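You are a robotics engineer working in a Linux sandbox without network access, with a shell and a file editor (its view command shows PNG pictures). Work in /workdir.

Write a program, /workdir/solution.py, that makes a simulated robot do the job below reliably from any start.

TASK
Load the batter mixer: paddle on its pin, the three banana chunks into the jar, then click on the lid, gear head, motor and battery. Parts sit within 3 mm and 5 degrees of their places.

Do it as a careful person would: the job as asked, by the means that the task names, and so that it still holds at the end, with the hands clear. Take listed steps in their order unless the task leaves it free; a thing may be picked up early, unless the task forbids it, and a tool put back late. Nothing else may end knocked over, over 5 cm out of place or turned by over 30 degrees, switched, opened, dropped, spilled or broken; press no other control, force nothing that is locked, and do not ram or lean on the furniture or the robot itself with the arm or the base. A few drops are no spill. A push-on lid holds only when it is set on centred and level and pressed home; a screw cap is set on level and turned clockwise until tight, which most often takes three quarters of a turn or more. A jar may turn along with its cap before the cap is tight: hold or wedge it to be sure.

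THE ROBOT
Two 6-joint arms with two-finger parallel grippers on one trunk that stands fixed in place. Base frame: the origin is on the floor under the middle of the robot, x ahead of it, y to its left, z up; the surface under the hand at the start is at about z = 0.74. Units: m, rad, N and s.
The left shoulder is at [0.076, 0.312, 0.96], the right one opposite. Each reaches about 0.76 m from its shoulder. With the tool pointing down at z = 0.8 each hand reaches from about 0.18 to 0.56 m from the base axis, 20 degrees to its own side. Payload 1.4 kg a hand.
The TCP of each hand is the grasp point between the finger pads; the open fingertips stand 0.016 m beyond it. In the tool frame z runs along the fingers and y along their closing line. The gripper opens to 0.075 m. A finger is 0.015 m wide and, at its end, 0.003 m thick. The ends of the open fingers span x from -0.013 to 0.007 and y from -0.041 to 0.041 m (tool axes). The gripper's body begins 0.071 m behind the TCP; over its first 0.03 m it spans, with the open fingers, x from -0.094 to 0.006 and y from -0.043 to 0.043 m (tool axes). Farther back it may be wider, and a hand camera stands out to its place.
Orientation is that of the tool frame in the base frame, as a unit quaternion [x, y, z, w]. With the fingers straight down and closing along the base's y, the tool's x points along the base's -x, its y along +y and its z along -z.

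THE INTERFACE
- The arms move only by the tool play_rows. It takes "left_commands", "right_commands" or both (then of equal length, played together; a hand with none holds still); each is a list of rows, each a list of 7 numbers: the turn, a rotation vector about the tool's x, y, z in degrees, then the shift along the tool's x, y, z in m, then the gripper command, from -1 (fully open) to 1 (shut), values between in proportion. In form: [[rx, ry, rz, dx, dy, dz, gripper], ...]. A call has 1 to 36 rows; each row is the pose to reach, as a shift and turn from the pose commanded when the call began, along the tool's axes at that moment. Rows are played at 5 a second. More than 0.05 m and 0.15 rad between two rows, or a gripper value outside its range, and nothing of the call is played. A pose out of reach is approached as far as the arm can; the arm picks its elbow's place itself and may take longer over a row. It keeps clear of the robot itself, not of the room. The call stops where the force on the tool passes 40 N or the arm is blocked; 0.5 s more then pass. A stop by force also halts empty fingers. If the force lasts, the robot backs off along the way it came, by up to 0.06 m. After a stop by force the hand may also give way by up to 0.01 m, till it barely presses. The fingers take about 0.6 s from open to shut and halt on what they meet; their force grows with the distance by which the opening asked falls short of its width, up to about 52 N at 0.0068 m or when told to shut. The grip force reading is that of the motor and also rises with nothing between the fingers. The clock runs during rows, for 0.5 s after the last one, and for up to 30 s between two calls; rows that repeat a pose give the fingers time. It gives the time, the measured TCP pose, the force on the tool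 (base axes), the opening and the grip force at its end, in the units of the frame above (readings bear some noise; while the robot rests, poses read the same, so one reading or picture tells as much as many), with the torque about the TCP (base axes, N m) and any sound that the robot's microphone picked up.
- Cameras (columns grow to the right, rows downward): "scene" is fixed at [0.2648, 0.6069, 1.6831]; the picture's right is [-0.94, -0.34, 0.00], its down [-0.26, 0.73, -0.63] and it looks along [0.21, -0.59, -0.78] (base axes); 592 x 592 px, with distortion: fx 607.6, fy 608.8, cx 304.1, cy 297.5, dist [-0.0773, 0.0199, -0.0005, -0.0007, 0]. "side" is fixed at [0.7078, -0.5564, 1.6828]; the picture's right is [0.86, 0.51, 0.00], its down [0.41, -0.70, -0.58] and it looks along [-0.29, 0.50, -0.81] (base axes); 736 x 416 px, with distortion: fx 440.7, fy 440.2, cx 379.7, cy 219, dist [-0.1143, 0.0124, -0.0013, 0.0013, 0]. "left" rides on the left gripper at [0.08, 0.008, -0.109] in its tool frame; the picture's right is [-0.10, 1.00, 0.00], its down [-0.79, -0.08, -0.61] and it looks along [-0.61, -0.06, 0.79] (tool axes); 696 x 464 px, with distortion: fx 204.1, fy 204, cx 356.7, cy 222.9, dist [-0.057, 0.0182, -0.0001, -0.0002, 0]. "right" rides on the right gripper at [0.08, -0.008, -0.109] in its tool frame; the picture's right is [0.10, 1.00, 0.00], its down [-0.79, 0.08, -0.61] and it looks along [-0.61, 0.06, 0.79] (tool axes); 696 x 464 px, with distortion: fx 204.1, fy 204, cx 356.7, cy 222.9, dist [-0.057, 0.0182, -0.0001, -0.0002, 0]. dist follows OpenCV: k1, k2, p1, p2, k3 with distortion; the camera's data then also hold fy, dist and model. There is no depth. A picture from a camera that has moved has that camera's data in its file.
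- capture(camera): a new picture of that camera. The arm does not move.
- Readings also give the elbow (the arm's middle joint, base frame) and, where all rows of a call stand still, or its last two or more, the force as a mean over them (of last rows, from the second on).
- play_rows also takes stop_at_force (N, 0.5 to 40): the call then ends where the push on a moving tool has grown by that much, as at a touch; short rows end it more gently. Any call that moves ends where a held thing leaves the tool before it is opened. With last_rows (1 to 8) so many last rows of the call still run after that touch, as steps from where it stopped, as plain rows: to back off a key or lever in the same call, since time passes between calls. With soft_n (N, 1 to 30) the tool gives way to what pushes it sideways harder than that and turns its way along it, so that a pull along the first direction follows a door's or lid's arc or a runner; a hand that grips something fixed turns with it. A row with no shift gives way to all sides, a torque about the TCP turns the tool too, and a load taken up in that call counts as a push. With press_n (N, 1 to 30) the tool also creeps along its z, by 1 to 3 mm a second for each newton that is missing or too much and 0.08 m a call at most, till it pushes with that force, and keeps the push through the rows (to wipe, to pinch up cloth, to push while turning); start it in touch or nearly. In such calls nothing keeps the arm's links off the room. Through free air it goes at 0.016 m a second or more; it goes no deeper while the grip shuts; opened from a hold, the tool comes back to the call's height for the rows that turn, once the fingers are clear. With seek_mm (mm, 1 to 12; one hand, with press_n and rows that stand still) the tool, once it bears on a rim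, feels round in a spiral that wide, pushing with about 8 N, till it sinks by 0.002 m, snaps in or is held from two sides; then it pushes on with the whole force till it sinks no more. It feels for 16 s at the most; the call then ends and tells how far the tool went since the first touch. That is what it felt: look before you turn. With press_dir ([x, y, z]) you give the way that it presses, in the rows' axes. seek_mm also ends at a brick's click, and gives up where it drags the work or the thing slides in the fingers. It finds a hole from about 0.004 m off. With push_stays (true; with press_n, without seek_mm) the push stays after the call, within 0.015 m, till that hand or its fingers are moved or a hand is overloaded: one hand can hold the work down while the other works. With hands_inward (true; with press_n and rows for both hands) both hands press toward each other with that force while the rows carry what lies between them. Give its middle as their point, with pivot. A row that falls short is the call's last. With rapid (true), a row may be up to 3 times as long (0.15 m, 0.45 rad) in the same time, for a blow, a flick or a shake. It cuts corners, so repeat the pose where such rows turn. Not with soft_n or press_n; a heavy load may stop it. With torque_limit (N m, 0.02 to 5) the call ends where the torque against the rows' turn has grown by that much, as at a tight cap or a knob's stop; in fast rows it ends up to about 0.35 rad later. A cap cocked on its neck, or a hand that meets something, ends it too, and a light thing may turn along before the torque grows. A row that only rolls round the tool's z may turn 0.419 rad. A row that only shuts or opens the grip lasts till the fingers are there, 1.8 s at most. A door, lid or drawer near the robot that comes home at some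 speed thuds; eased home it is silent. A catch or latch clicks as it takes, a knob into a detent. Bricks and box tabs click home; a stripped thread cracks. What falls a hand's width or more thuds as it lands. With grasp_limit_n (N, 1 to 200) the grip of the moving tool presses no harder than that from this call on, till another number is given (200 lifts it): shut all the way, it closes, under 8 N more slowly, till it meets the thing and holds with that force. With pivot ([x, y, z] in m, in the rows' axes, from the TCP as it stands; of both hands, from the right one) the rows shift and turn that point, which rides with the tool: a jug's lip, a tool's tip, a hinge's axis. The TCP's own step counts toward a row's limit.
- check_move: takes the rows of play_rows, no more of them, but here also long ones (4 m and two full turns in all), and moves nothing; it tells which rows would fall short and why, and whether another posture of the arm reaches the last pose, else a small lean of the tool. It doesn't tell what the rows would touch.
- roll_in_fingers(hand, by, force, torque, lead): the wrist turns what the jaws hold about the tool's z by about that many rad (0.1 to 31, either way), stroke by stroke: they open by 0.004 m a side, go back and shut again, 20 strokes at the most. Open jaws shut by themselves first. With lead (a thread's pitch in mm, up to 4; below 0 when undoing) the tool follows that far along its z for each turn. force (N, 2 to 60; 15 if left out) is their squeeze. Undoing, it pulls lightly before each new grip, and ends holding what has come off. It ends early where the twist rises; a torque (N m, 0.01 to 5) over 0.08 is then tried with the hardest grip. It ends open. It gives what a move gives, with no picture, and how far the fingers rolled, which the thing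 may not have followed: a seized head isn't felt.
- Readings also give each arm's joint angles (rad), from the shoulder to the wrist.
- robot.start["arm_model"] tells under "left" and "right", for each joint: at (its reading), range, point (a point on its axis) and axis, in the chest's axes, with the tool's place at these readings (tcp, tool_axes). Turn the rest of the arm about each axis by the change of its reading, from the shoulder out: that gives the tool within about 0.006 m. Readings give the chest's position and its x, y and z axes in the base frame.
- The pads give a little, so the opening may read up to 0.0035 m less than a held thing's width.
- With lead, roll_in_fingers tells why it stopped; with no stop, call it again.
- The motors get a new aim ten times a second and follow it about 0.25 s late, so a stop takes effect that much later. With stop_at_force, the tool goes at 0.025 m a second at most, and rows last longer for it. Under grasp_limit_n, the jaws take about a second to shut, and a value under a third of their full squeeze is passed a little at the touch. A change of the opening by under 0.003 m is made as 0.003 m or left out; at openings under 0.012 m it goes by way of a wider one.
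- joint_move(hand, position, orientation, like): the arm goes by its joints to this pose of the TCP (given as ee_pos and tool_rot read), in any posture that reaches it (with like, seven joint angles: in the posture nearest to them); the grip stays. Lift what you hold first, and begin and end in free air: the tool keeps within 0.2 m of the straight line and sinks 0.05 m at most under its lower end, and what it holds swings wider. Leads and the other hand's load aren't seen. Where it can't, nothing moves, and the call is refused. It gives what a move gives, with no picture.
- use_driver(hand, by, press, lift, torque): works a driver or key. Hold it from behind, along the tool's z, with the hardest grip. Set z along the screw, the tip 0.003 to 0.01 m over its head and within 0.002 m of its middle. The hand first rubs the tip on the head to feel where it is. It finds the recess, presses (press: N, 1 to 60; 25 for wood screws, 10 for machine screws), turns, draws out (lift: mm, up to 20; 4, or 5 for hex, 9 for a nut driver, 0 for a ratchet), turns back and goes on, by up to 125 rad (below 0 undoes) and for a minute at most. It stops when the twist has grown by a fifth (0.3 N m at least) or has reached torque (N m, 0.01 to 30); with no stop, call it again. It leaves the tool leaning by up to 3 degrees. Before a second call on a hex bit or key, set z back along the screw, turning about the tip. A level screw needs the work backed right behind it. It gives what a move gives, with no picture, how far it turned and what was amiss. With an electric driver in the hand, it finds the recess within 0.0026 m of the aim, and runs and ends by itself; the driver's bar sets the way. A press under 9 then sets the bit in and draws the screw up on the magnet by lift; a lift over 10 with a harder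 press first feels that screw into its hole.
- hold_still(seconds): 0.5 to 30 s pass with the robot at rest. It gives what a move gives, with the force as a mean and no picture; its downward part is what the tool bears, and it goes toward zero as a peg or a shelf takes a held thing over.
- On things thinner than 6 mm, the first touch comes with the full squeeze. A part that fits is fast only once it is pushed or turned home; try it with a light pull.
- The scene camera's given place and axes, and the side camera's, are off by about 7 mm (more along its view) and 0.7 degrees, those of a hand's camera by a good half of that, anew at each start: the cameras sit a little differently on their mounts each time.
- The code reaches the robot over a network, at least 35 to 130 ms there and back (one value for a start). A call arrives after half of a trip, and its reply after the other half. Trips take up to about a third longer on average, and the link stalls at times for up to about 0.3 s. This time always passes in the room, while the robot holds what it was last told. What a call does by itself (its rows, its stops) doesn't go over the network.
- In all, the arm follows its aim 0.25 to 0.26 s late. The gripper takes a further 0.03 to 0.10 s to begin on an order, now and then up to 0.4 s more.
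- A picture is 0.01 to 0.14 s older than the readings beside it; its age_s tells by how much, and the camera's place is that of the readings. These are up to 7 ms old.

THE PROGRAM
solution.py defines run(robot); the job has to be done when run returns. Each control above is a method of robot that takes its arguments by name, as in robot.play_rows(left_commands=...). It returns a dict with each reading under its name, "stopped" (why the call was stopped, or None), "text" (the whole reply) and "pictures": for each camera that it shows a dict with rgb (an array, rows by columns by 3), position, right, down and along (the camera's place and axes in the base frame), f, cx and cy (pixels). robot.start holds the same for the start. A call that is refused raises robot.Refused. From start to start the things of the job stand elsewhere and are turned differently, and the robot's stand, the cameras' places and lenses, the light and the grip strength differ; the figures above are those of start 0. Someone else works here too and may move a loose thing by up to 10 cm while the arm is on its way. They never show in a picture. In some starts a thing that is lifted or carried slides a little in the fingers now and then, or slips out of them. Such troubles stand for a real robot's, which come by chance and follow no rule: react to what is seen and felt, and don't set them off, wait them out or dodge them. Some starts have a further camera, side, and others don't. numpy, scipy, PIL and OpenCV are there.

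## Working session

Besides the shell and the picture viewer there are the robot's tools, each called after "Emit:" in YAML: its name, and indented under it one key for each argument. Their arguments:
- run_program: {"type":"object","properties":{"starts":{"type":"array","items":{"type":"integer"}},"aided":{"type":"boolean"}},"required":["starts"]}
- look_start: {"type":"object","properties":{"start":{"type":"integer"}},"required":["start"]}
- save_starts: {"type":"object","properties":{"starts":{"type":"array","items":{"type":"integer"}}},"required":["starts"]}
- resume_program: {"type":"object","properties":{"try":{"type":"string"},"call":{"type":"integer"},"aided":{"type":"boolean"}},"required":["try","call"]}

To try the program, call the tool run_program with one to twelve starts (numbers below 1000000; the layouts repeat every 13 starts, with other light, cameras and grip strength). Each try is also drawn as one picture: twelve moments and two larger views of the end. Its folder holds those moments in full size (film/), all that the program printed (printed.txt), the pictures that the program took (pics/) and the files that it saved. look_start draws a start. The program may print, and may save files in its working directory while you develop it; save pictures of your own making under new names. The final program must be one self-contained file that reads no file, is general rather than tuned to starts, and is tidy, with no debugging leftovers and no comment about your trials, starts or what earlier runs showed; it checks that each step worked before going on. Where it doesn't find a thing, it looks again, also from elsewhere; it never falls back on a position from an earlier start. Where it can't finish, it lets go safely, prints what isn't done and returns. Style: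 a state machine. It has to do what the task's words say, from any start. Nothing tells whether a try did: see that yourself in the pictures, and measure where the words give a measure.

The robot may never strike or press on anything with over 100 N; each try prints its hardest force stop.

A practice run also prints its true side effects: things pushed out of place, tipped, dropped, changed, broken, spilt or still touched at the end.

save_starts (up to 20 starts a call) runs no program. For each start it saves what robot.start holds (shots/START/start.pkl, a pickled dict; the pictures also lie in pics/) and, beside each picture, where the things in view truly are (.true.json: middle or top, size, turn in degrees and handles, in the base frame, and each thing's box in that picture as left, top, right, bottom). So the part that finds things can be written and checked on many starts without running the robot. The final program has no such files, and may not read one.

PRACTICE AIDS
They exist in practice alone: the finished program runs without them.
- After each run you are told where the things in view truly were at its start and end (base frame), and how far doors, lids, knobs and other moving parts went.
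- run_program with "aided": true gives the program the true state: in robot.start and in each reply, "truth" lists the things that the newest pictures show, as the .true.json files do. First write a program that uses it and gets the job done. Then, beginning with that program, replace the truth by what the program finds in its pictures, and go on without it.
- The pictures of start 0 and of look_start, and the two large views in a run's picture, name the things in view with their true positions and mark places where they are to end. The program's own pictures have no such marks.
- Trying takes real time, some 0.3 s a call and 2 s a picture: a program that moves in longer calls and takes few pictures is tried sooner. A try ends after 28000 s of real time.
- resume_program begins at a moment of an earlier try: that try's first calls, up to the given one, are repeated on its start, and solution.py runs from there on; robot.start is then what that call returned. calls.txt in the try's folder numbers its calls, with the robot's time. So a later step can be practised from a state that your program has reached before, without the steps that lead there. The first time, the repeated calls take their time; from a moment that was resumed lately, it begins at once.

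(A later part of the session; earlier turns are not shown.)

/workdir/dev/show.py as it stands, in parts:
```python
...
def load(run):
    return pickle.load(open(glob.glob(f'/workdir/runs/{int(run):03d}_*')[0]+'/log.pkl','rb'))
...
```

View /workdir/runs/041_start305/film.png

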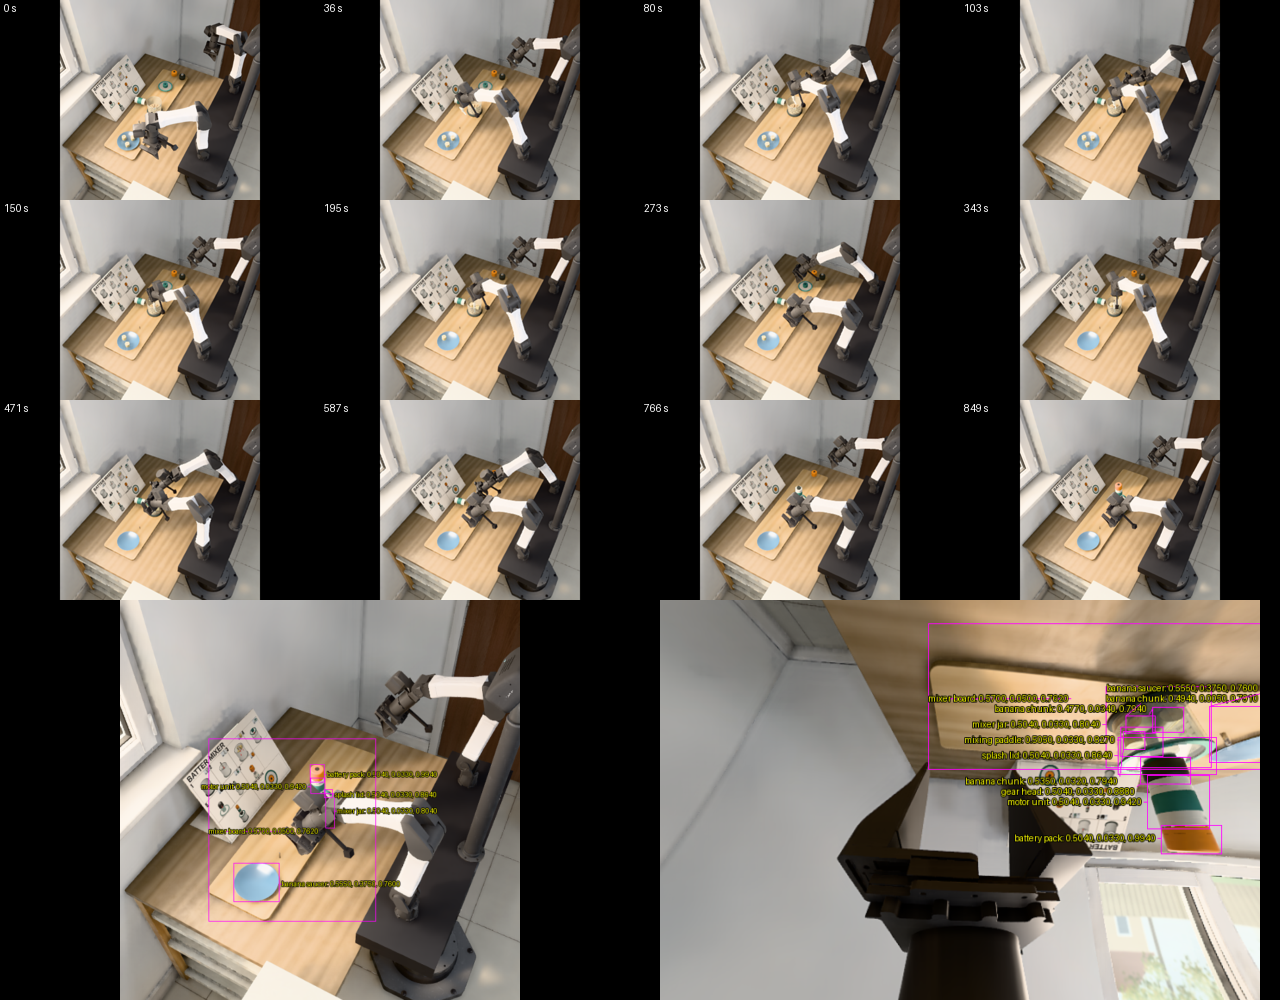

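```bash
cd /workdir; ls runs/041_start305; cat dev/debug.py; grep -n "def pinch" -A75 src/p4_motion.py
```

```text
calls.pkl
calls.txt
film
film.png
log.txt
pics
pics.pkl
printed.txt
solution.py
state100_carry.pkl
state108_choose.pkl
state124_carry.pkl
state134_choose.pkl
state164_recover.pkl
state168_choose.pkl
state16_carry.pkl
state171_recover.pkl
state175_choose.pkl
state178_recover.pkl
state182_choose.pkl
state188_recover.pkl
state192_choose.pkl
state20_recover.pkl
state231_carry.pkl
state241_choose.pkl
state251_carry.pkl
state25_choose.pkl
state281_insert.pkl
state298_choose.pkl
state317_carry.pkl
state349_insert.pkl
state365_insert.pkl
state37_carry.pkl
state383_choose.pkl
state413_choose.pkl
state429_carry.pkl
state429_stage.pkl
state459_carry.pkl
state515_insert.pkl
state532_choose.pkl
state546_carry.pkl
state579_insert.pkl
state599_choose.pkl
state69_insert.pkl
state6_choose.pkl
state86_choose.pkl


# ======== debug
import pickle, time, os, sys, traceback
np.set_printoptions(precision=1, suppress=True, linewidth=170)
KINDS={k.name:k for k in (JAR,SAUCER,PADDLE,CHUNK,LID,GEAR,MOTOR,BATTERY,PEG)}
TRUE={'mixer jar':JAR,'mixing paddle':PADDLE,'banana chunk':CHUNK,'splash lid':LID,'gear head':GEAR,'motor unit':MOTOR,'battery pack':BATTERY,'banana saucer':SAUCER}
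class Dbg: calls=[];n=0;pics=[];job=None;log=None;truth=[];t0=time.time();quiet=0;t=0;state=''
def depth(m): return 1+depth(m.first) if isinstance(m,Joined) else 0
def dump_scene(S):
    return dict(frames=[(type(f).__name__,getattr(f,'side',None) or (f.kind.name if isinstance(f,Thing) else None),S.frames.index(f.parent) if f.parent in S.frames else None,f.local.copy(),getattr(f,'joints',None),{k:v for k,v in vars(f).items() if isinstance(v,(int,float,bool,tuple))}) for f in S.frames],cov=S.covariance.copy(),widths=dict(S.widths),board=S.board,table=S.table,depth=depth(S.mixer))
def load_scene(d,S=None):
    S=S or Scene(PARKED);del S.frames[4:]
    for i,(tp,name,par,local,joints,more) in enumerate(d['frames']):
        if i>=4: S.frames.append(Thing(KINDS[name],local))
        S.frames[i].local=local;vars(S.frames[i]).update(more)
        if joints is not None: S.frames[i].joints=joints
    for f,e in zip(S.frames,d['frames']): f.parent=None if e[2] is None else S.frames[e[2]]
    S.mixer=JAR.shape
    for k in (PADDLE,LID,GEAR,MOTOR,BATTERY)[:d.get('depth',0)]: S.mixer=Joined(S.mixer,k.shape.first if k is PADDLE else k.shape,pose(p=UP*k.seat))
    if S.one(JAR): S.one(JAR).shape=S.mixer
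    S.covariance=d['cov'].copy();S.widths=dict(d['widths']);S.board=d["board"];S.table=d.get("table",0);return S
def L(*a):
    if Dbg.log: print(*a,file=Dbg.log,flush=True)
def wrap(cls,name,after):
    f=getattr(cls,name)
    def g(self,*a,**k):
        r=f(self,*a,**k);after(self,r,*a,**k);return r
    setattr(cls,name,g)
def held_note():
    j=Dbg.job
    if j and j.thing and j.jar and j.thing in j.scene.frames and j.thing.kind is not CHUNK and j.thing.parent is not None:
        o=(inverse(j.seat())@j.thing.pose())[:3,3];t=j.offset()[2]
        if np.hypot(*o[:2])<.03: return f'off {np.array2string(j.jar.pose()[:3,:3]@o*1000,precision=2)} tilt {t/DEG:.1f}'
    return ''
def close_pics(S):
    for e in Dbg.pics[-4:]: e.setdefault('after',dump_scene(S))
_call=Body.call
def call(self,control,**k):
    close_pics(self.scene) if control!='capture' else 0;Dbg.n+=1;r=_call(self,control,**k);Dbg.t=r['time'];Dbg.last=r;Dbg.calls.append(dict(n=Dbg.n,state=Dbg.state,k=k,r={a:b for a,b in r.items() if a not in('pictures','truth')},q={s:self.scene.tools[s].joints.copy() for s in SIDES},off={s:self.scene.tools[s].local.copy() for s in SIDES},before={s:self.arms[s].aim for s in SIDES},weight={s:self.arms[s].weight for s in SIDES}))
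    if control=='capture': return r
    h=k.get('hand') or [s for s in SIDES if s+'_commands' in k][0] if control!='hold_still' else Dbg.job.arm.side
    if control=='hold_still': k['hand']=h;L('   hold_still',r[h+'_grip_force'])
    extra=[l for l in r['text'].split('\n') if not l.startswith(('left_','right_','time','chest','truth','left joints','right joints'))]
    if Dbg.state in VERBOSE or extra: L(f"   #{Dbg.n} {h[0]} n{len(k.get(h+'_commands',()))} F{np.array(r[h+'_force'])} w{r[h+'_grip_width']*1000:.1f} g{r[h+'_grip_force']}",held_note(),' | '.join(extra)[:200])
    return r
Body.call=call
def picture(self,side):
    Dbg.n+=1;r=self.robot.capture(camera=side);d=r['pictures'][side];Dbg.truth=r.get('truth') or []
    Dbg.pics.append(dict(n=Dbg.n,side=side,state=Dbg.state,pic={k:v for k,v in d.items() if k!='rgb'},png=cv2.imencode('.png',np.asarray(d['rgb']))[1],before=dump_scene(self.scene),truth=Dbg.truth))
    j=Dbg.job;tn=''
    if j.thing and j.thing.kind is not CHUNK:
        a=[t for t in Dbg.truth if TRUE.get(t['name']) is j.thing.kind];b=[t for t in Dbg.truth if t['name']=='mixer jar']
        if a and b and np.linalg.norm(np.array(a[0]['centre'][:2])-b[0]['centre'][:2])<.03: tn=f"TRUE d{(np.array(a[0]['centre'])-b[0]['centre'])[:2]*1000} foot{(a[0]['foot_top_z'][0]-b[0]['foot_top_z'][0])*1000:.0f} tilt{a[0]['tilt']} jar{b[0]['centre']}"
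    L(f'  pic{len(Dbg.pics)-1} #{Dbg.n} {side}',tn);return Picture(d,self.scene.cameras[side])
Body.picture=picture
def err(t):
    c=[x for x in Dbg.truth if TRUE.get(x['name']) is t.kind]
    if not c: return ''
    x=min(c,key=lambda x:np.linalg.norm(t.middle()-x['centre']));return f"e{(t.middle()-x['centre'])*1000} tl{angle_between(t.pose()[:3,2],UP)/DEG:.0f}/{x['tilt']}"
def on_fit(self,r,picture,frame,shape,*a,**k):
    Dbg.q=r
    if isinstance(frame,Thing): frame.q=r or 0.0
wrap(Estimate,'fit',on_fit)
wrap(Scene,'refit',lambda s,r,p,t,*a,**k: r is not None and not Dbg.quiet and (t.parent or t is Dbg.job.thing or t.kind is JAR or not r) and L(f'     {t.kind.name} {"ok" if r else "FAIL"} {Dbg.q:.2f}',err(t) if t.parent is None else '',held_note() if t is Dbg.job.thing else ''))
def on_find(s,r,p,k,*a,**kw):
    L('     find',k.name,r and f'{r.q:.2f} {err(r)}')
wrap(Scene,'find',on_find)
wrap(Scene,'find_board',lambda s,r,p:L('     board',np.round(s.board[:2,3],3).tolist(),round(np.arctan2(s.board[1,0],s.board[0,0])/DEG,1),[(t['centre'],t['yaw']) for t in Dbg.truth if 'board' in t['name']]))
def on_pick(s,r,*a,**k):
    if r: G=r.grasp;L(f'     pick {r.side} c{r.cost:.1f} th{np.arctan2(-G[2,0],-G[2,2])/DEG:.0f} sk{np.arcsin(G[2,1])/DEG:.0f} h{G[2,3]*1000:.0f} staged={r.staged} q{solve_joints(r.side,s.thing.pose()@G)/DEG}')
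    else: L('     pick none')
wrap(Planner,'pick',on_pick)
_hold=Job.check_hold
def check_hold(self,*a):
    Dbg.quiet=1;b=self.thing.local;T=None
    try: res=_hold(self,*a)
    finally: Dbg.quiet=0
    t=self.thing;S=self.scene;sv=S.save();q=S.fit(a[0],t,t.shape,S.screens(a[0],t),9);S.restore(sv)
    L(f'     hold q{q:.2f} slid {np.linalg.norm((t.local@inverse(b))[:3,3])*1000:.1f}mm {angle_between(b[:3,2],t.local[:3,2])/DEG:.1f}deg w{self.arm.width*1000:.1f}',held_note());return res
Job.check_hold=check_hold
wrap(Arm,'pinch',lambda s,r,w:L('     pinch',[(round(c['r'][s.side+'_grip_width']*1000,1),c['r'][s.side+'_grip_force']) for c in Dbg.calls[-18:] if c['state']==Dbg.state and c['r'][s.side+'_grip_width']<.0295]))
_settle=Arm.settle
def settle(self,goal,point,tol):
    n=Dbg.n;_settle(self,goal,point,tol);L(f'     settle {Dbg.n-n} calls',jacobian(self.side,goal,point)[:3]@(goal-self.joints)*1000,'lag',(self.aim-self.tool.joints-self.bend(self.joints,UP*self.weight))/DEG)
Arm.settle=settle
def on_contents(s,r,p):
    if getattr(Dbg,'cont',None) is not None and Dbg.job.thing not in s.scene.frames:
        c=r-Dbg.cont;c=abs(c-np.median(c));L('     contents',[round(float(np.mean(c>t)),3) for t in (.05,.1,.15,.2)],'in view',round(np.mean(r>0),2))
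    Dbg.cont=r
wrap(Job,'jar_contents',on_contents)
def state(name):
    f=getattr(Job,name)
    def g(self):
        Dbg.state=name;L(f'== {name} {self.steps[0].name if self.steps else ""} #{Dbg.n} t={Dbg.t:.0f} real={time.time()-Dbg.t0:.0f}')
        if name in SAVE_AT:
            d={k:v for k,v in vars(self).items() if k not in('body','scene','arms','thing','arm','steps','pick','survey','fallen','phantoms','handle')}
            pickle.dump(dict(n=Dbg.n,state=name,scene=dump_scene(self.scene),vars=d,steps=[k.name for k in self.steps],fallen=[k.name for k in self.fallen],pick=self.pick and tuple(self.pick),handle=self.handle and tuple(self.handle),thing=self.scene.frames.index(self.thing) if self.thing in self.scene.frames else None,arm=self.arm and self.arm.side,arms={s:{k:v for k,v in vars(a).items() if k not in('body','tool')} for s,a in self.arms.items()}),open(f'state{Dbg.n}_{name}.pkl','wb'))
        if STOP(self,name): return None
        try: return f(self)
        except Setback as e: L("  !! ",e);raise
        except Exception: L("  !! EXC",traceback.format_exc());raise
    g.__name__=name;setattr(Job,name,g)
SAVE_AT=('choose','carry','insert','recover','stage');VERBOSE=('insert','press','release','stage','make_room','regrip');RESUME=None;STOP=lambda job,name:False
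for n in 'survey choose approach grasp carry stage drop make_room align aim insert press regrip release inspect recover finish give_up'.split(): state(n)
def run(robot):
    Dbg.log=open('log.txt','w');Dbg.pics=[];Dbg.calls=[];Dbg.n=0;Dbg.t0=time.time();job=Dbg.job=Job(robot)
    if RESUME:
        d=pickle.load(open(RESUME,'rb'));load_scene(d['scene'],job.scene);vars(job).update(d['vars']);job.steps=[KINDS[k] for k in d['steps']];Dbg.n=d['n'];job.fallen={KINDS[k] for k in d.get('fallen',())}
        job.pick=d['pick'] and Pick(*d['pick']);job.handle=d.get('handle') and Pick(*d['handle']);job.thing=d['thing'] and job.scene.frames[d['thing']];job.arm=d['arm'] and job.arms[d['arm']]
        for s,v in d['arms'].items(): vars(job.arms[s]).update(v)
        job.survey=getattr(job,d['state'])
    try: job.run()
    except Exception: L(traceback.format_exc());print(traceback.format_exc()[-500:])
    finally: close_pics(job.scene);pickle.dump(Dbg.calls,open('calls.pkl','wb'));pickle.dump(Dbg.pics,open('pics.pkl','wb'));print('left to do',len(job.steps),'calls',Dbg.n,'real %.0f'%(time.time()-Dbg.t0))
118:    def pinch(self, width):
119-        """Close on a soft thing, up to a millimetre tighter each time, till the fingers just feel it.
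120-
121-        The jaws go by whole millimetres and add a long step if they end short, so a little less is asked of them.
122-        """
123-        for _ in range(6):
124-            self.set_opening(width + 4.5 * MM)
125-            width = self.width - np.floor((self.width - width) / MM) * MM
126-            self.set_opening(width + 0.35 * MM)
127-            first = self.squeeze
128-            self.set_opening(width + 0.35 * MM)
129-            if (first + self.squeeze) / 2 > GENTLE_SQUEEZE:
130-                break
131-            width -= 1.15 * MM
132-
133-    def bend(self, q, force, point=None):
134-        """How far the aims have to lead for the tool to exert a force."""
135-        point = forward(self.side, q)[:3, 3] if point is None else point
136-        return jacobian(self.side, q, point)[:3].T @ force / STIFFNESS
137-
138-    def lead(self, direction):
139-        """How far the aims have to lead for the joints to move one way or the other."""
140-        return np.where(direction > 0, self.friction[0], self.friction[1]) * direction
141-
142-    def idle_lead(self):
143-        """The lead that is farthest from moving the joints either way."""
144-        return (self.friction[0] - self.friction[1]) / 2
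145-
146-    def follow(self, path, pace=0.8):
147-        """Go through joint waypoints, easing in and out."""
148-        path = np.array([self.joints, *path])
149-        marks = np.cumsum([0] + [steps_between(self.side, a, b) + 1e-6 for a, b in zip(path[:-1], path[1:])])
150-        count = int(marks[-1] / pace) + 3
151-        speed = np.minimum(np.minimum(np.arange(count) + 1, count - np.arange(count)), 3)
152-        stations = np.cumsum(np.append(0, speed)) / speed.sum() * marks[-1]
153-        points = np.column_stack([np.interp(stations, marks, column) for column in path.T])
154-        direction, aims = np.zeros(6), []
155-        for before, q in zip(points[:-1], points[1:]):
156-            direction = np.clip(direction + (q - before) / (0.25 * DEG), -1, 1)
157-            aims.append(q - self.tool.local + 0.9 * self.lead(direction) + self.bend(q, UP * self.weight))
158-        self.play(aims + aims[-1:])
159-        self.learn_friction(np.sign(direction) * (abs(path[-1] - path[-2]) > 2 * DEG))
160-
161-    def settle(self, goal, point, tolerance):
162-        """Bring a point over its goal with the nimble wrist, moving as few of the sticky big joints as will do."""
163-        slant = 2 * DEG * tolerance / MM
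164-        allowed = np.array([tolerance, tolerance, 1.2 * MM + tolerance, slant, slant, 4 * DEG])
165-        J = jacobian(self.side, goal, point) / allowed[:, None]
166-        stress, effects = np.array([4, 4, 1, 1, 1, 1]), np.linalg.norm(J, axis=0)
167-
168-        def size(miss):
169-            return max(np.hypot(*miss[:2]), abs(miss[2]), np.hypot(*miss[3:5]), abs(miss[5]))
170-
171-        if self.aim is None:
172-            self.hold_here()
173-        for _ in range(12):
174-            miss = J @ (goal - self.joints)
175-            if size(miss) < 1 or abs(self.lag()).max() > 3.2 * DEG:
176-                return
177-            for big in ([], [0], [2], [1], [0, 2], [0, 1], [0, 1, 2]):
178-                step, moving = np.zeros(6), big + [3, 4, 5]
179-                A = J[:, moving] * stress[:, None]
180-                step[moving] = np.linalg.solve(A.T @ A + np.diag(0.05 * effects[moving]) ** 2, A.T @ (miss * stress))
181-                if size(miss - J @ step) < 0.8:
182-                    break
183-            step *= effects * abs(step) > 0.4
184-            if not step.any():
185-                return
186-            self.nudge(step)
187-
188-    def nudge(self, step):
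189-        """Move some joints a little while friction holds the others."""
190-        before, sign, size = self.tool.joints, np.sign(step), 0.7 * abs(step)
191-        rest = before + self.bend(self.joints, UP * self.weight)
192-        push = np.maximum((self.aim - rest) * sign + np.maximum(size, 0.12 * DEG), 0.85 * abs(self.lead(sign)) + size)
193-        aim = rest + np.where(sign != 0, sign * push, self.idle_lead())
```

```bash
cd /workdir; cat src/p4_motion.py
```

```text
# ---------------------------------------------------------------- moving the soft arms

STIFFNESS = np.array([80, 80, 80, 10, 10, 10.0])
FLEX = 0.0007
LEAST_SQUEEZE, GENTLE_SQUEEZE = 0.35, 1.4
STEP_SHIFT, STEP_TURN, MOST_ROWS = 0.04, 0.13, 36


class Setback(Exception):
    """A step did not go as it should have."""


def read_joints(reply, side):
    """Joint readings, refined with the more finely given position of the tool."""
    q = np.array(reply[side + "_joint angles"], float)[[0, 1, 3, 4, 5, 6]]
    place = forward(side, q)[:3, 3]
    J = jacobian(side, q, place)[:3]
    return q + J.T @ np.linalg.solve(J @ J.T + 0.04 * np.eye(3), np.array(reply[side + "_ee_pos"]) - place)


def steps_between(side, a, b):
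    """How many rows the way from one set of joint angles to another takes."""
    change = inverse(forward(side, a)) @ forward(side, b)
    return max(np.linalg.norm(change[:3, 3]) / STEP_SHIFT, np.linalg.norm(turn_vector(change[:3, :3])) / STEP_TURN,
               abs(b - a).max() / STEP_TURN)


class Body:
    """The robot with its two arms, and the scene that its readings and pictures keep up to date."""

    def __init__(self, robot):
        self.robot = robot
        self.scene = Scene({side: read_joints(robot.start, side) for side in SIDES})
        self.arms = {side: Arm(self, side) for side in SIDES}
        self.clicks = 0

    def call(self, control, **arguments):
        try:
            reply = getattr(self.robot, control)(**arguments)
        except self.robot.Refused as refusal:
            self.forget_aims()
            raise Setback(f"{control} was refused: {refusal}")
        for side in SIDES:
            self.scene.move(side, read_joints(reply, side), reply[side + "_grip_width"])
            self.arms[side].squeeze = reply[side + "_grip_force"]
        self.clicks += bool(re.search("heard:.*(snap|click)", reply["text"]))
        return reply

    def forget_aims(self):
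        """After any stop, both arms are commanded to stay wherever they were then."""
        for arm in self.arms.values():
            arm.aim = None

    def picture(self, side):
        return Picture(self.robot.capture(camera=side)["pictures"][side], self.scene.cameras[side])


class Arm:
    """One arm. Goals are true joint angles; aims lead them by what friction and load take away."""

    def __init__(self, body, side):
        self.body, self.side, self.tool = body, side, body.scene.tools[side]
        self.aim, self.grip, self.weight, self.squeeze = None, -1.0, 0.0, 0.0
        self.friction = np.array([[0.4, 1.05, 0.9, 0.8, 0.5, 0.5], [0.4, 1.45, 1.0, 0.8, 0.5, 0.5]]) * DEG

    @property
    def joints(self):
        return self.tool.true_joints()

    @property
    def width(self):
        return self.body.scene.widths[self.side]

    def pose(self):
        return self.tool.pose()

    def hold_here(self):
        """Make the commanded pose known by commanding the one that is read."""
        aim = self.tool.joints.copy()
        T = forward(self.side, aim)
        self.body.call("joint_move", hand=self.side, position=T[:3, 3].tolist(),
                       orientation=Rotation.from_matrix(T[:3, :3]).as_quat().tolist())
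        self.aim = aim

    def grips(self):
        """Whether the fingers feel something between them; a light grip may need more than one reading."""
        for _ in range(2):
            if self.squeeze <= LEAST_SQUEEZE:
                self.body.call("hold_still", seconds=0.5)
        return self.squeeze > LEAST_SQUEEZE and self.width > 5 * MM

    def play(self, aims):
        if self.aim is None:
            self.hold_here()
        rows = [self.aim]
        for aim in np.clip(aims, JOINT_LOW + 0.01, JOINT_HIGH - 0.01):
            rows += list(np.linspace(rows[-1], aim, int(steps_between(self.side, rows[-1], aim)) + 2)[1:])
        for first in range(1, len(rows), MOST_ROWS):
            batch, start = rows[first:first + MOST_ROWS], inverse(forward(self.side, self.aim))
            changes = [start @ forward(self.side, aim) for aim in batch]
            commands = [[*(turn_vector(T[:3, :3]) / DEG).tolist(), *T[:3, 3].tolist(), self.grip] for T in changes]
            reply = self.body.call("play_rows", **{self.side + "_commands": commands})
            stopped, self.aim = reply["stopped"] or ("out of reach" in reply["text"] and "fell short"), batch[-1]
            if stopped:
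                self.body.forget_aims()
                if "left the tool" not in stopped or (self.weight and not self.grips()):
                    raise Setback(f"the {self.side} arm {stopped}")
                return self.play(rows[first + int(re.search(r"row (\d+)", stopped)[1]):] or rows[-1:])

    def set_opening(self, width):
        if self.aim is None:
            self.hold_here()
        self.grip = float(np.clip(1 - 2 * width / OPENING, -1, 1))
        self.play([self.aim])

    def pinch(self, width):
        """Close on a soft thing, up to a millimetre tighter each time, till the fingers just feel it.

        The jaws go by whole millimetres and add a long step if they end short, so a little less is asked of them.
        """
        for _ in range(6):
            self.set_opening(width + 4.5 * MM)
            width = self.width - np.floor((self.width - width) / MM) * MM
            self.set_opening(width + 0.35 * MM)
            first = self.squeeze
            self.set_opening(width + 0.35 * MM)
            if (first + self.squeeze) / 2 > GENTLE_SQUEEZE:
                break
            width -= 1.15 * MM

    def bend(self, q, force, point=None):
        """How far the aims have to lead for the tool to exert a force."""
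        point = forward(self.side, q)[:3, 3] if point is None else point
        return jacobian(self.side, q, point)[:3].T @ force / STIFFNESS

    def lead(self, direction):
        """How far the aims have to lead for the joints to move one way or the other."""
        return np.where(direction > 0, self.friction[0], self.friction[1]) * direction

    def idle_lead(self):
        """The lead that is farthest from moving the joints either way."""
        return (self.friction[0] - self.friction[1]) / 2

    def follow(self, path, pace=0.8):
        """Go through joint waypoints, easing in and out."""
        path = np.array([self.joints, *path])
        marks = np.cumsum([0] + [steps_between(self.side, a, b) + 1e-6 for a, b in zip(path[:-1], path[1:])])
        count = int(marks[-1] / pace) + 3
        speed = np.minimum(np.minimum(np.arange(count) + 1, count - np.arange(count)), 3)
        stations = np.cumsum(np.append(0, speed)) / speed.sum() * marks[-1]
        points = np.column_stack([np.interp(stations, marks, column) for column in path.T])
        direction, aims = np.zeros(6), []
        for before, q in zip(points[:-1], points[1:]):
            direction = np.clip(direction + (q - before) / (0.25 * DEG), -1, 1)
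            aims.append(q - self.tool.local + 0.9 * self.lead(direction) + self.bend(q, UP * self.weight))
        self.play(aims + aims[-1:])
        self.learn_friction(np.sign(direction) * (abs(path[-1] - path[-2]) > 2 * DEG))

    def settle(self, goal, point, tolerance):
        """Bring a point over its goal with the nimble wrist, moving as few of the sticky big joints as will do."""
        slant = 2 * DEG * tolerance / MM
        allowed = np.array([tolerance, tolerance, 1.2 * MM + tolerance, slant, slant, 4 * DEG])
        J = jacobian(self.side, goal, point) / allowed[:, None]
        stress, effects = np.array([4, 4, 1, 1, 1, 1]), np.linalg.norm(J, axis=0)

        def size(miss):
            return max(np.hypot(*miss[:2]), abs(miss[2]), np.hypot(*miss[3:5]), abs(miss[5]))

        if self.aim is None:
            self.hold_here()
        for _ in range(12):
            miss = J @ (goal - self.joints)
            if size(miss) < 1 or abs(self.lag()).max() > 3.2 * DEG:
                return
            for big in ([], [0], [2], [1], [0, 2], [0, 1], [0, 1, 2]):
                step, moving = np.zeros(6), big + [3, 4, 5]
                A = J[:, moving] * stress[:, None]
                step[moving] = np.linalg.solve(A.T @ A + np.diag(0.05 * effects[moving]) ** 2, A.T @ (miss * stress))
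                if size(miss - J @ step) < 0.8:
                    break
            step *= effects * abs(step) > 0.4
            if not step.any():
                return
            self.nudge(step)

    def nudge(self, step):
        """Move some joints a little while friction holds the others."""
        before, sign, size = self.tool.joints, np.sign(step), 0.7 * abs(step)
        rest = before + self.bend(self.joints, UP * self.weight)
        push = np.maximum((self.aim - rest) * sign + np.maximum(size, 0.12 * DEG), 0.85 * abs(self.lead(sign)) + size)
        aim = rest + np.where(sign != 0, sign * push, self.idle_lead())
        self.play([aim, aim])
        self.learn_friction(sign * ((self.tool.joints - before) * sign > 0.2 * DEG))

    def glide(self, goal, rows):
        """Move the joints that differ from a goal evenly to it, the wrist yielding; friction holds the others."""
        sign = np.sign(goal - self.joints) * (abs(goal - self.joints) > 0.1 * DEG)
        lead = np.where(sign != 0, self.lead(sign) * [1, 1, 1, 0.7, 0.7, 0.7], self.idle_lead())
        self.play([q - self.tool.local + lead + self.bend(q, UP * self.weight)
                   for q in np.linspace(self.joints, goal, rows)])

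    def lag(self):
        """How far the joints trail their aims, beyond what the load explains."""
        return self.aim - self.tool.joints - self.bend(self.joints, UP * self.weight)

    def learn_friction(self, direction):
        """Take up the lag of the joints that have just moved."""
        lag = self.lag() * direction
        for joint in np.flatnonzero(direction):
            row = int(direction[joint] < 0)
            self.friction[row, joint] += 0.35 * (np.clip(lag[joint], 0.1 * DEG, 2.6 * DEG) - self.friction[row, joint])

    def line(self, T):
        """Joint waypoints along the straight way to a tool pose."""
        path = straight(self.side, self.pose(), T)
        if path is None:
            raise Setback(f"the {self.side} arm cannot reach along its way")
        return path

    def go(self, T, point=None, tolerance=None, pace=0.3):
        """Take the tool straight to a pose, and settle there if a tolerance is given."""
        path = self.line(T)
        if tolerance is None or abs(path[-1] - self.joints).max() > 0.8 * DEG:
            self.follow(path, pace)
        if tolerance is not None:
            self.settle(path[-1], T[:3, 3] if point is None else point, tolerance)

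    def push(self, q, point, forces):
        """Bear down on what stops the tool at some joint angles with one force after another, by leading the aims."""
        self.play([q - self.tool.local + self.bend(q, UP * (self.weight - force), point) * (1 + FLEX * STIFFNESS)
                   + np.eye(6)[1] * self.friction[0, 1] * min(1, force / 2) for force in forces])


def sunk(side, q, point, shift):
    """Joint angles that raise or lower a point on the tool with the shoulder and the wrist's pitch alone."""
    q, goal, place = q.copy(), point + shift, apply(inverse(forward(side, q)), point)
    for _ in range(3):
        point = apply(forward(side, q), place)
        q[[1, 3]] += np.linalg.lstsq(jacobian(side, q, point)[:3, [1, 3]], goal - point, rcond=None)[0]
    return q


def straight(side, start, end):
    """Joint waypoints between two tool poses, or None if one is out of reach."""
    shift, swing = end[:3, 3] - start[:3, 3], turn_vector(end[:3, :3] @ start[:3, :3].T)
    shares = np.linspace(0, 1, int(np.linalg.norm(shift) / 0.012) + 2)[1:]
    tools = [pose(turn(swing * share) @ start[:3, :3], start[:3, 3] + shift * share) for share in shares]
    path = solve_joints(side, np.array(tools))
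    return path if ((path > JOINT_LOW) & (path < JOINT_HIGH)).all() else None
```

```bash
cd /workdir; cat > /tmp/cc.py <<'E'
import pickle,sys,numpy as np
C=pickle.load(open(sys.argv[1],'rb'))
a,b=int(sys.argv[2]),int(sys.argv[3])
for c in C:
    if a<=c['n']<=b:
        k=c['k'];r=c['r']
        s=[x for x in('left','right') if x+'_commands' in k]
        s=s[0] if s else k.get('hand','left')
        cmd=k.get(s+'_commands')
        print(c['n'],c['state'],s,len(cmd) if cmd else k.keys(),'ask %.2f'%((1-cmd[-1][6])*37.5) if cmd else '', 'w %.1f'%(r[s+'_grip_width']*1000),'g',r[s+'_grip_force'],'t',r['time'],r[s+'_ee_pos'],[l for l in r['text'].split('\n') if not l.startswith(('left_','right_','time','chest','truth','left j','right j'))])
E
python3 /tmp/cc.py runs/041_start305/calls.pkl 86 165; sed -n '/#134/,/#192/p' runs/041_start305/log.txt | head -120
```

```text
86 inspect left 11 ask 36.00 w 35.7 g 0.0 t 124.2 [0.3927, 0.2883, 0.9761] []
87 approach left 1 ask 48.00 w 47.9 g 0.1 t 125.5 [0.3918, 0.2887, 0.9749] []
88 approach left 12 ask 48.00 w 47.9 g 0.0 t 128.5 [0.4934, 0.3392, 0.8477] []
90 grasp left 11 ask 48.00 w 47.9 g 0.1 t 132.0 [0.534, 0.349, 0.7868] []
91 grasp left 2 ask 48.00 w 47.9 g 0.0 t 133.0 [0.5354, 0.3492, 0.7882] []
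92 grasp left 2 ask 48.00 w 47.9 g 0.1 t 133.9 [0.5356, 0.3493, 0.7884] []
93 grasp left 2 ask 48.00 w 47.9 g 0.0 t 134.9 [0.5353, 0.3502, 0.7883] []
94 grasp left 2 ask 48.00 w 47.9 g 0.1 t 135.8 [0.5345, 0.3494, 0.7877] []
96 grasp left 1 ask 31.90 w 31.8 g 0.0 t 137.0 [0.5335, 0.3494, 0.787] []
97 grasp left 1 ask 28.15 w 28.0 g 1.6 t 138.2 [0.5335, 0.3491, 0.7869] []
98 grasp left 1 ask 28.15 w 28.0 g 1.4 t 139.0 [0.5335, 0.3491, 0.7869] []
99 grasp left 7 ask 28.15 w 28.0 g 1.7 t 140.9 [0.5328, 0.3488, 0.8167] []
101 drop left 24 ask 28.15 w 28.0 g 1.8 t 148.1 [0.5481, 0.0536, 0.9052] []
104 drop left 6 ask 28.15 w 28.0 g 1.2 t 150.3 [0.5493, 0.05, 0.8769] []
105 drop left 7 ask 28.15 w 28.0 g 1.2 t 152.3 [0.55, 0.049, 0.8416] []
106 drop left 1 ask 36.00 w 36.0 g 0.0 t 153.2 [0.55, 0.0489, 0.8416] []
107 drop left 9 ask 36.00 w 36.0 g 0.0 t 155.6 [0.5484, 0.0507, 0.898] []
109 approach left 1 ask 48.00 w 47.9 g 0.2 t 157.0 [0.549, 0.0508, 0.8991] []
110 approach left 18 ask 48.00 w 47.9 g 0.1 t 161.4 [0.4989, 0.3989, 0.8419] []
112 grasp left 10 ask 48.00 w 47.9 g 0.0 t 164.6 [0.5394, 0.4088, 0.7889] []
113 grasp left 2 ask 48.00 w 47.9 g 0.1 t 165.5 [0.5398, 0.4092, 0.7896] []
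114 grasp left 2 ask 48.00 w 47.9 g 0.0 t 166.6 [0.5384, 0.4087, 0.7883] []
115 grasp left 2 ask 48.00 w 47.9 g 0.1 t 167.5 [0.5385, 0.4091, 0.7884] []
117 grasp left 1 ask 31.90 w 32.2 g 0.0 t 168.6 [0.5395, 0.4099, 0.7893] []
118 grasp left 1 ask 28.55 w 29.0 g 0.1 t 169.9 [0.5396, 0.4095, 0.7893] []
119 grasp left 1 ask 28.55 w 29.0 g 0.1 t 170.6 [0.5397, 0.4095, 0.7894] []
120 grasp left 1 ask 31.55 w 32.2 g 0.0 t 171.9 [0.5396, 0.41, 0.7894] []
121 grasp left 1 ask 27.55 w 27.6 g 1.7 t 172.8 [0.5398, 0.4095, 0.7895] []
122 grasp left 1 ask 27.55 w 27.6 g 1.8 t 173.6 [0.5398, 0.4095, 0.7895] []
123 grasp left 7 ask 27.55 w 27.6 g 1.9 t 175.5 [0.5384, 0.4091, 0.8185] []
125 drop left 29 ask 27.55 w 27.6 g 2.2 t 184.2 [0.5006, 0.0721, 0.9159] []
128 drop left 6 ask 27.55 w 27.6 g 2.4 t 186.4 [0.5015, 0.0685, 0.8856] []
129 drop left 2 ask 27.55 w 27.6 g 2.3 t 187.3 [0.5023, 0.0684, 0.8855] []
130 drop left 2 ask 27.55 w 27.6 g 2.1 t 188.3 [0.502, 0.0675, 0.8856] []
131 drop left 6 ask 27.55 w 27.6 g 2.3 t 190.1 [0.5033, 0.0673, 0.851] []
132 drop left 1 ask 36.00 w 36.4 g 0.1 t 191.0 [0.5032, 0.0673, 0.8505] []
133 drop left 9 ask 36.00 w 36.4 g 0.1 t 193.3 [0.5011, 0.0687, 0.9087] []
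135 approach left 1 ask 48.00 w 48.6 g 0.1 t 194.7 [0.5007, 0.0687, 0.9095] []
136 approach left 17 ask 48.00 w 48.6 g 0.0 t 198.9 [0.5549, 0.3664, 0.853] []
138 grasp left 11 ask 48.00 w 48.6 g 0.0 t 202.2 [0.5885, 0.3753, 0.7865] []
139 grasp left 2 ask 48.00 w 48.6 g 0.1 t 203.1 [0.5903, 0.3753, 0.7878] []
140 grasp left 2 ask 48.00 w 48.6 g 0.0 t 204.1 [0.5896, 0.3746, 0.7864] []
141 grasp left 2 ask 48.00 w 48.6 g 0.1 t 205.0 [0.59, 0.3746, 0.7866] []
142 grasp left 2 ask 48.00 w 48.6 g 0.1 t 206.0 [0.5895, 0.3758, 0.7866] []
144 grasp left 1 ask 31.90 w 31.5 g 0.0 t 207.1 [0.5895, 0.376, 0.7866] []
145 grasp left 1 ask 27.85 w 27.6 g 0.8 t 208.3 [0.5897, 0.3767, 0.7866] []
146 grasp left 1 ask 27.85 w 27.6 g 0.7 t 209.1 [0.5898, 0.3767, 0.7867] []
147 grasp left 1 ask 30.85 w 30.4 g 0.1 t 209.8 [0.5899, 0.3764, 0.7867] []
148 grasp left 1 ask 26.75 w 27.3 g 0.0 t 211.1 [0.59, 0.3763, 0.7868] []
149 grasp left 1 ask 26.75 w 27.3 g 0.0 t 211.8 [0.59, 0.3763, 0.7869] []
150 grasp left 1 ask 29.75 w 30.1 g 0.0 t 212.6 [0.59, 0.3768, 0.7869] []
151 grasp left 1 ask 26.45 w 26.2 g 0.0 t 213.8 [0.5901, 0.3765, 0.7869] []
152 grasp left 1 ask 26.45 w 26.2 g 0.0 t 214.6 [0.5901, 0.3765, 0.7869] []
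153 grasp left 1 ask 29.45 w 29.0 g 0.1 t 215.3 [0.5901, 0.3767, 0.7869] []
154 grasp left 1 ask 25.35 w 25.2 g 0.1 t 216.5 [0.5902, 0.3763, 0.787] []
155 grasp left 1 ask 25.35 w 25.2 g 0.1 t 217.3 [0.5902, 0.3763, 0.787] []
156 grasp left 1 ask 28.35 w 28.3 g 0.1 t 218.5 [0.5902, 0.3768, 0.787] []
157 grasp left 1 ask 24.65 w 24.1 g 0.1 t 219.8 [0.5902, 0.3765, 0.7867] []
158 grasp left 1 ask 24.65 w 24.1 g 0.1 t 220.5 [0.5902, 0.3765, 0.7868] []
159 grasp left 1 ask 27.65 w 27.3 g 0.0 t 221.2 [0.5902, 0.3769, 0.7868] []
160 grasp left 1 ask 23.65 w 23.1 g 0.2 t 222.0 [0.5902, 0.3765, 0.7868] []
161 grasp left 1 ask 23.65 w 23.1 g 0.0 t 222.7 [0.5903, 0.3765, 0.7868] []
162 grasp left dict_keys(['seconds', 'hand'])  w 23.1 g 0.0 t 223.8 [0.5903, 0.3765, 0.7868] []
163 grasp left dict_keys(['seconds', 'hand'])  w 23.1 g 0.1 t 224.8 [0.5903, 0.3765, 0.7869] []
164 grasp left 1 ask 48.00 w 48.3 g 0.0 t 225.8 [0.5903, 0.377, 0.7869] []
165 recover left 11 ask 48.00 w 48.3 g 0.1 t 228.5 [0.5622, 0.372, 0.8236] []
  pic35 #134 right 
     contents [0.614, 0.418, 0.266, 0.164] in view 1.0
== choose banana chunk #134 t=193 real=337
== approach banana chunk #134 t=193 real=338
     pick left c0.0 th40 sk0 h23 staged=False q[-8.9 45.1 95.9 -1.5 90.6  0.9]
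  pic36 #137 left 
     find banana chunk 0.74 e[-4.  10.9  0.2] tl1/0
     pick left c0.0 th45 sk-0 h23 staged=False q[ -9.   43.9 101.7 -11.1  90.1   0.9]
== grasp banana chunk #137 t=199 real=345
     settle 4 calls [ 0.5  0.  -1.2] lag [-0.   0.2 -0.3 -0.1  0.6 -0. ]
  pic37 #143 left 
     banana chunk ok 0.75 e[-4.9 10.5  0.3] tl1/0 
     pinch [(27.6, 0.8), (27.6, 0.7), (27.3, 0.0), (27.3, 0.0), (26.2, 0.0), (26.2, 0.0), (29.0, 0.1), (25.2, 0.1), (25.2, 0.1), (28.3, 0.1), (24.1, 0.1), (24.1, 0.1), (27.3, 0.0), (23.1, 0.2), (23.1, 0.0)]
   hold_still 0.0
   hold_still 0.1
  !!  the fingers missed the banana chunk
== recover banana chunk #164 t=226 real=374
  pic38 #167 left 
  pic39 #168 right 
     jar ok 0.67 e[-0.8 10.3  8.9] tl0/0 
     jar ok 0.63 e[-0.9 10.2  8.9] tl0/0 
     banana chunk FAIL 0.46 e[-5.1  9.2  0.2] tl1/0 
     find banana chunk 0.79 e[-3.6 16.5  0.5] tl2/0
== choose banana chunk #168 t=232 real=382
== approach banana chunk #168 t=232 real=382
     pick left c0.1 th20 sk-0 h23 staged=False q[-9.3 60.1 59.3 41.8 98.7 28.5]
  pic40 #171 left 
     find banana chunk None
     find banana chunk None
  !!  the banana chunk is not where it was
== recover banana chunk #171 t=236 real=388
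  pic41 #174 left 
  pic42 #175 right 
     jar ok 0.66 e[ 0.4 11.5  8.9] tl0/0 
     jar ok 0.67 e[ 0.4 11.3  8.9] tl0/0 
     find banana chunk 0.52 e[ -42.4 -404.5  -22.4] tl35/90
== choose banana chunk #175 t=242 real=401
== approach banana chunk #175 t=242 real=401
     pick right c0.3 th5 sk0 h23 staged=False q[ -4.1  26.6 132.6 -18.6  91.7 -24.1]
  pic43 #178 right 
     jar ok 0.62 e[ 0.5 11.4  8.9] tl0/0 
     battery FAIL 0.33 e[8.5 9.6 0.3] tl0/0 
     find battery 0.76 e[14.1 11.4  0.6] tl0/0
     find banana chunk None
     find banana chunk 0.67 e[  -8.2 -407.1  -41.3] tl90/90
== approach banana chunk #178 t=250 real=414
     pick none
  !!  no way to take up the banana chunk
== recover banana chunk #178 t=250 real=417
  pic44 #181 right 
  pic45 #182 left 
     jar ok 0.68 e[ 1.8 12.6  8.7] tl0/0 
     jar ok 0.66 e[ 1.7 12.6  8.7] tl0/0 
     find banana chunk 0.57 e[  88.1 -190.2  -26. ] tl31/25
     banana chunk FAIL 0.47 e[  87.9 -189.8  -25.8] tl32/25 
== choose banana chunk #182 t=261 real=432
== approach banana chunk #182 t=261 real=432
     pick right c0.2 th70 sk0 h23 staged=False q[15.3 62.4 61.6 17.  90.5  7.9]
  pic46 #185 right 
     jar ok 0.58 e[ 1.9 12.8  8.6] tl0/0 
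     find banana chunk None
     find banana chunk 0.56 e[ 184.2 -174.7  -41.8] tl92/25
== approach banana chunk #185 t=269 real=442
     pick right c18.8 th-60 sk-23 h30 staged=True q[  9.8  83.7  32.1  15.7  61.4 -61. ]
  pic47 #188 right 
     jar ok 0.73 e[ 2.3 12.7  8.5] tl0/0 
     find banana chunk None
     find banana chunk None
     banana chunk FAIL 0.13 e[ 185.1 -173.6  -41.7] tl92/25 
  !!  the banana chunk is not where it was
== recover banana chunk #188 t=277 real=454
  pic48 #191 right 
  pic49 #192 left 
```

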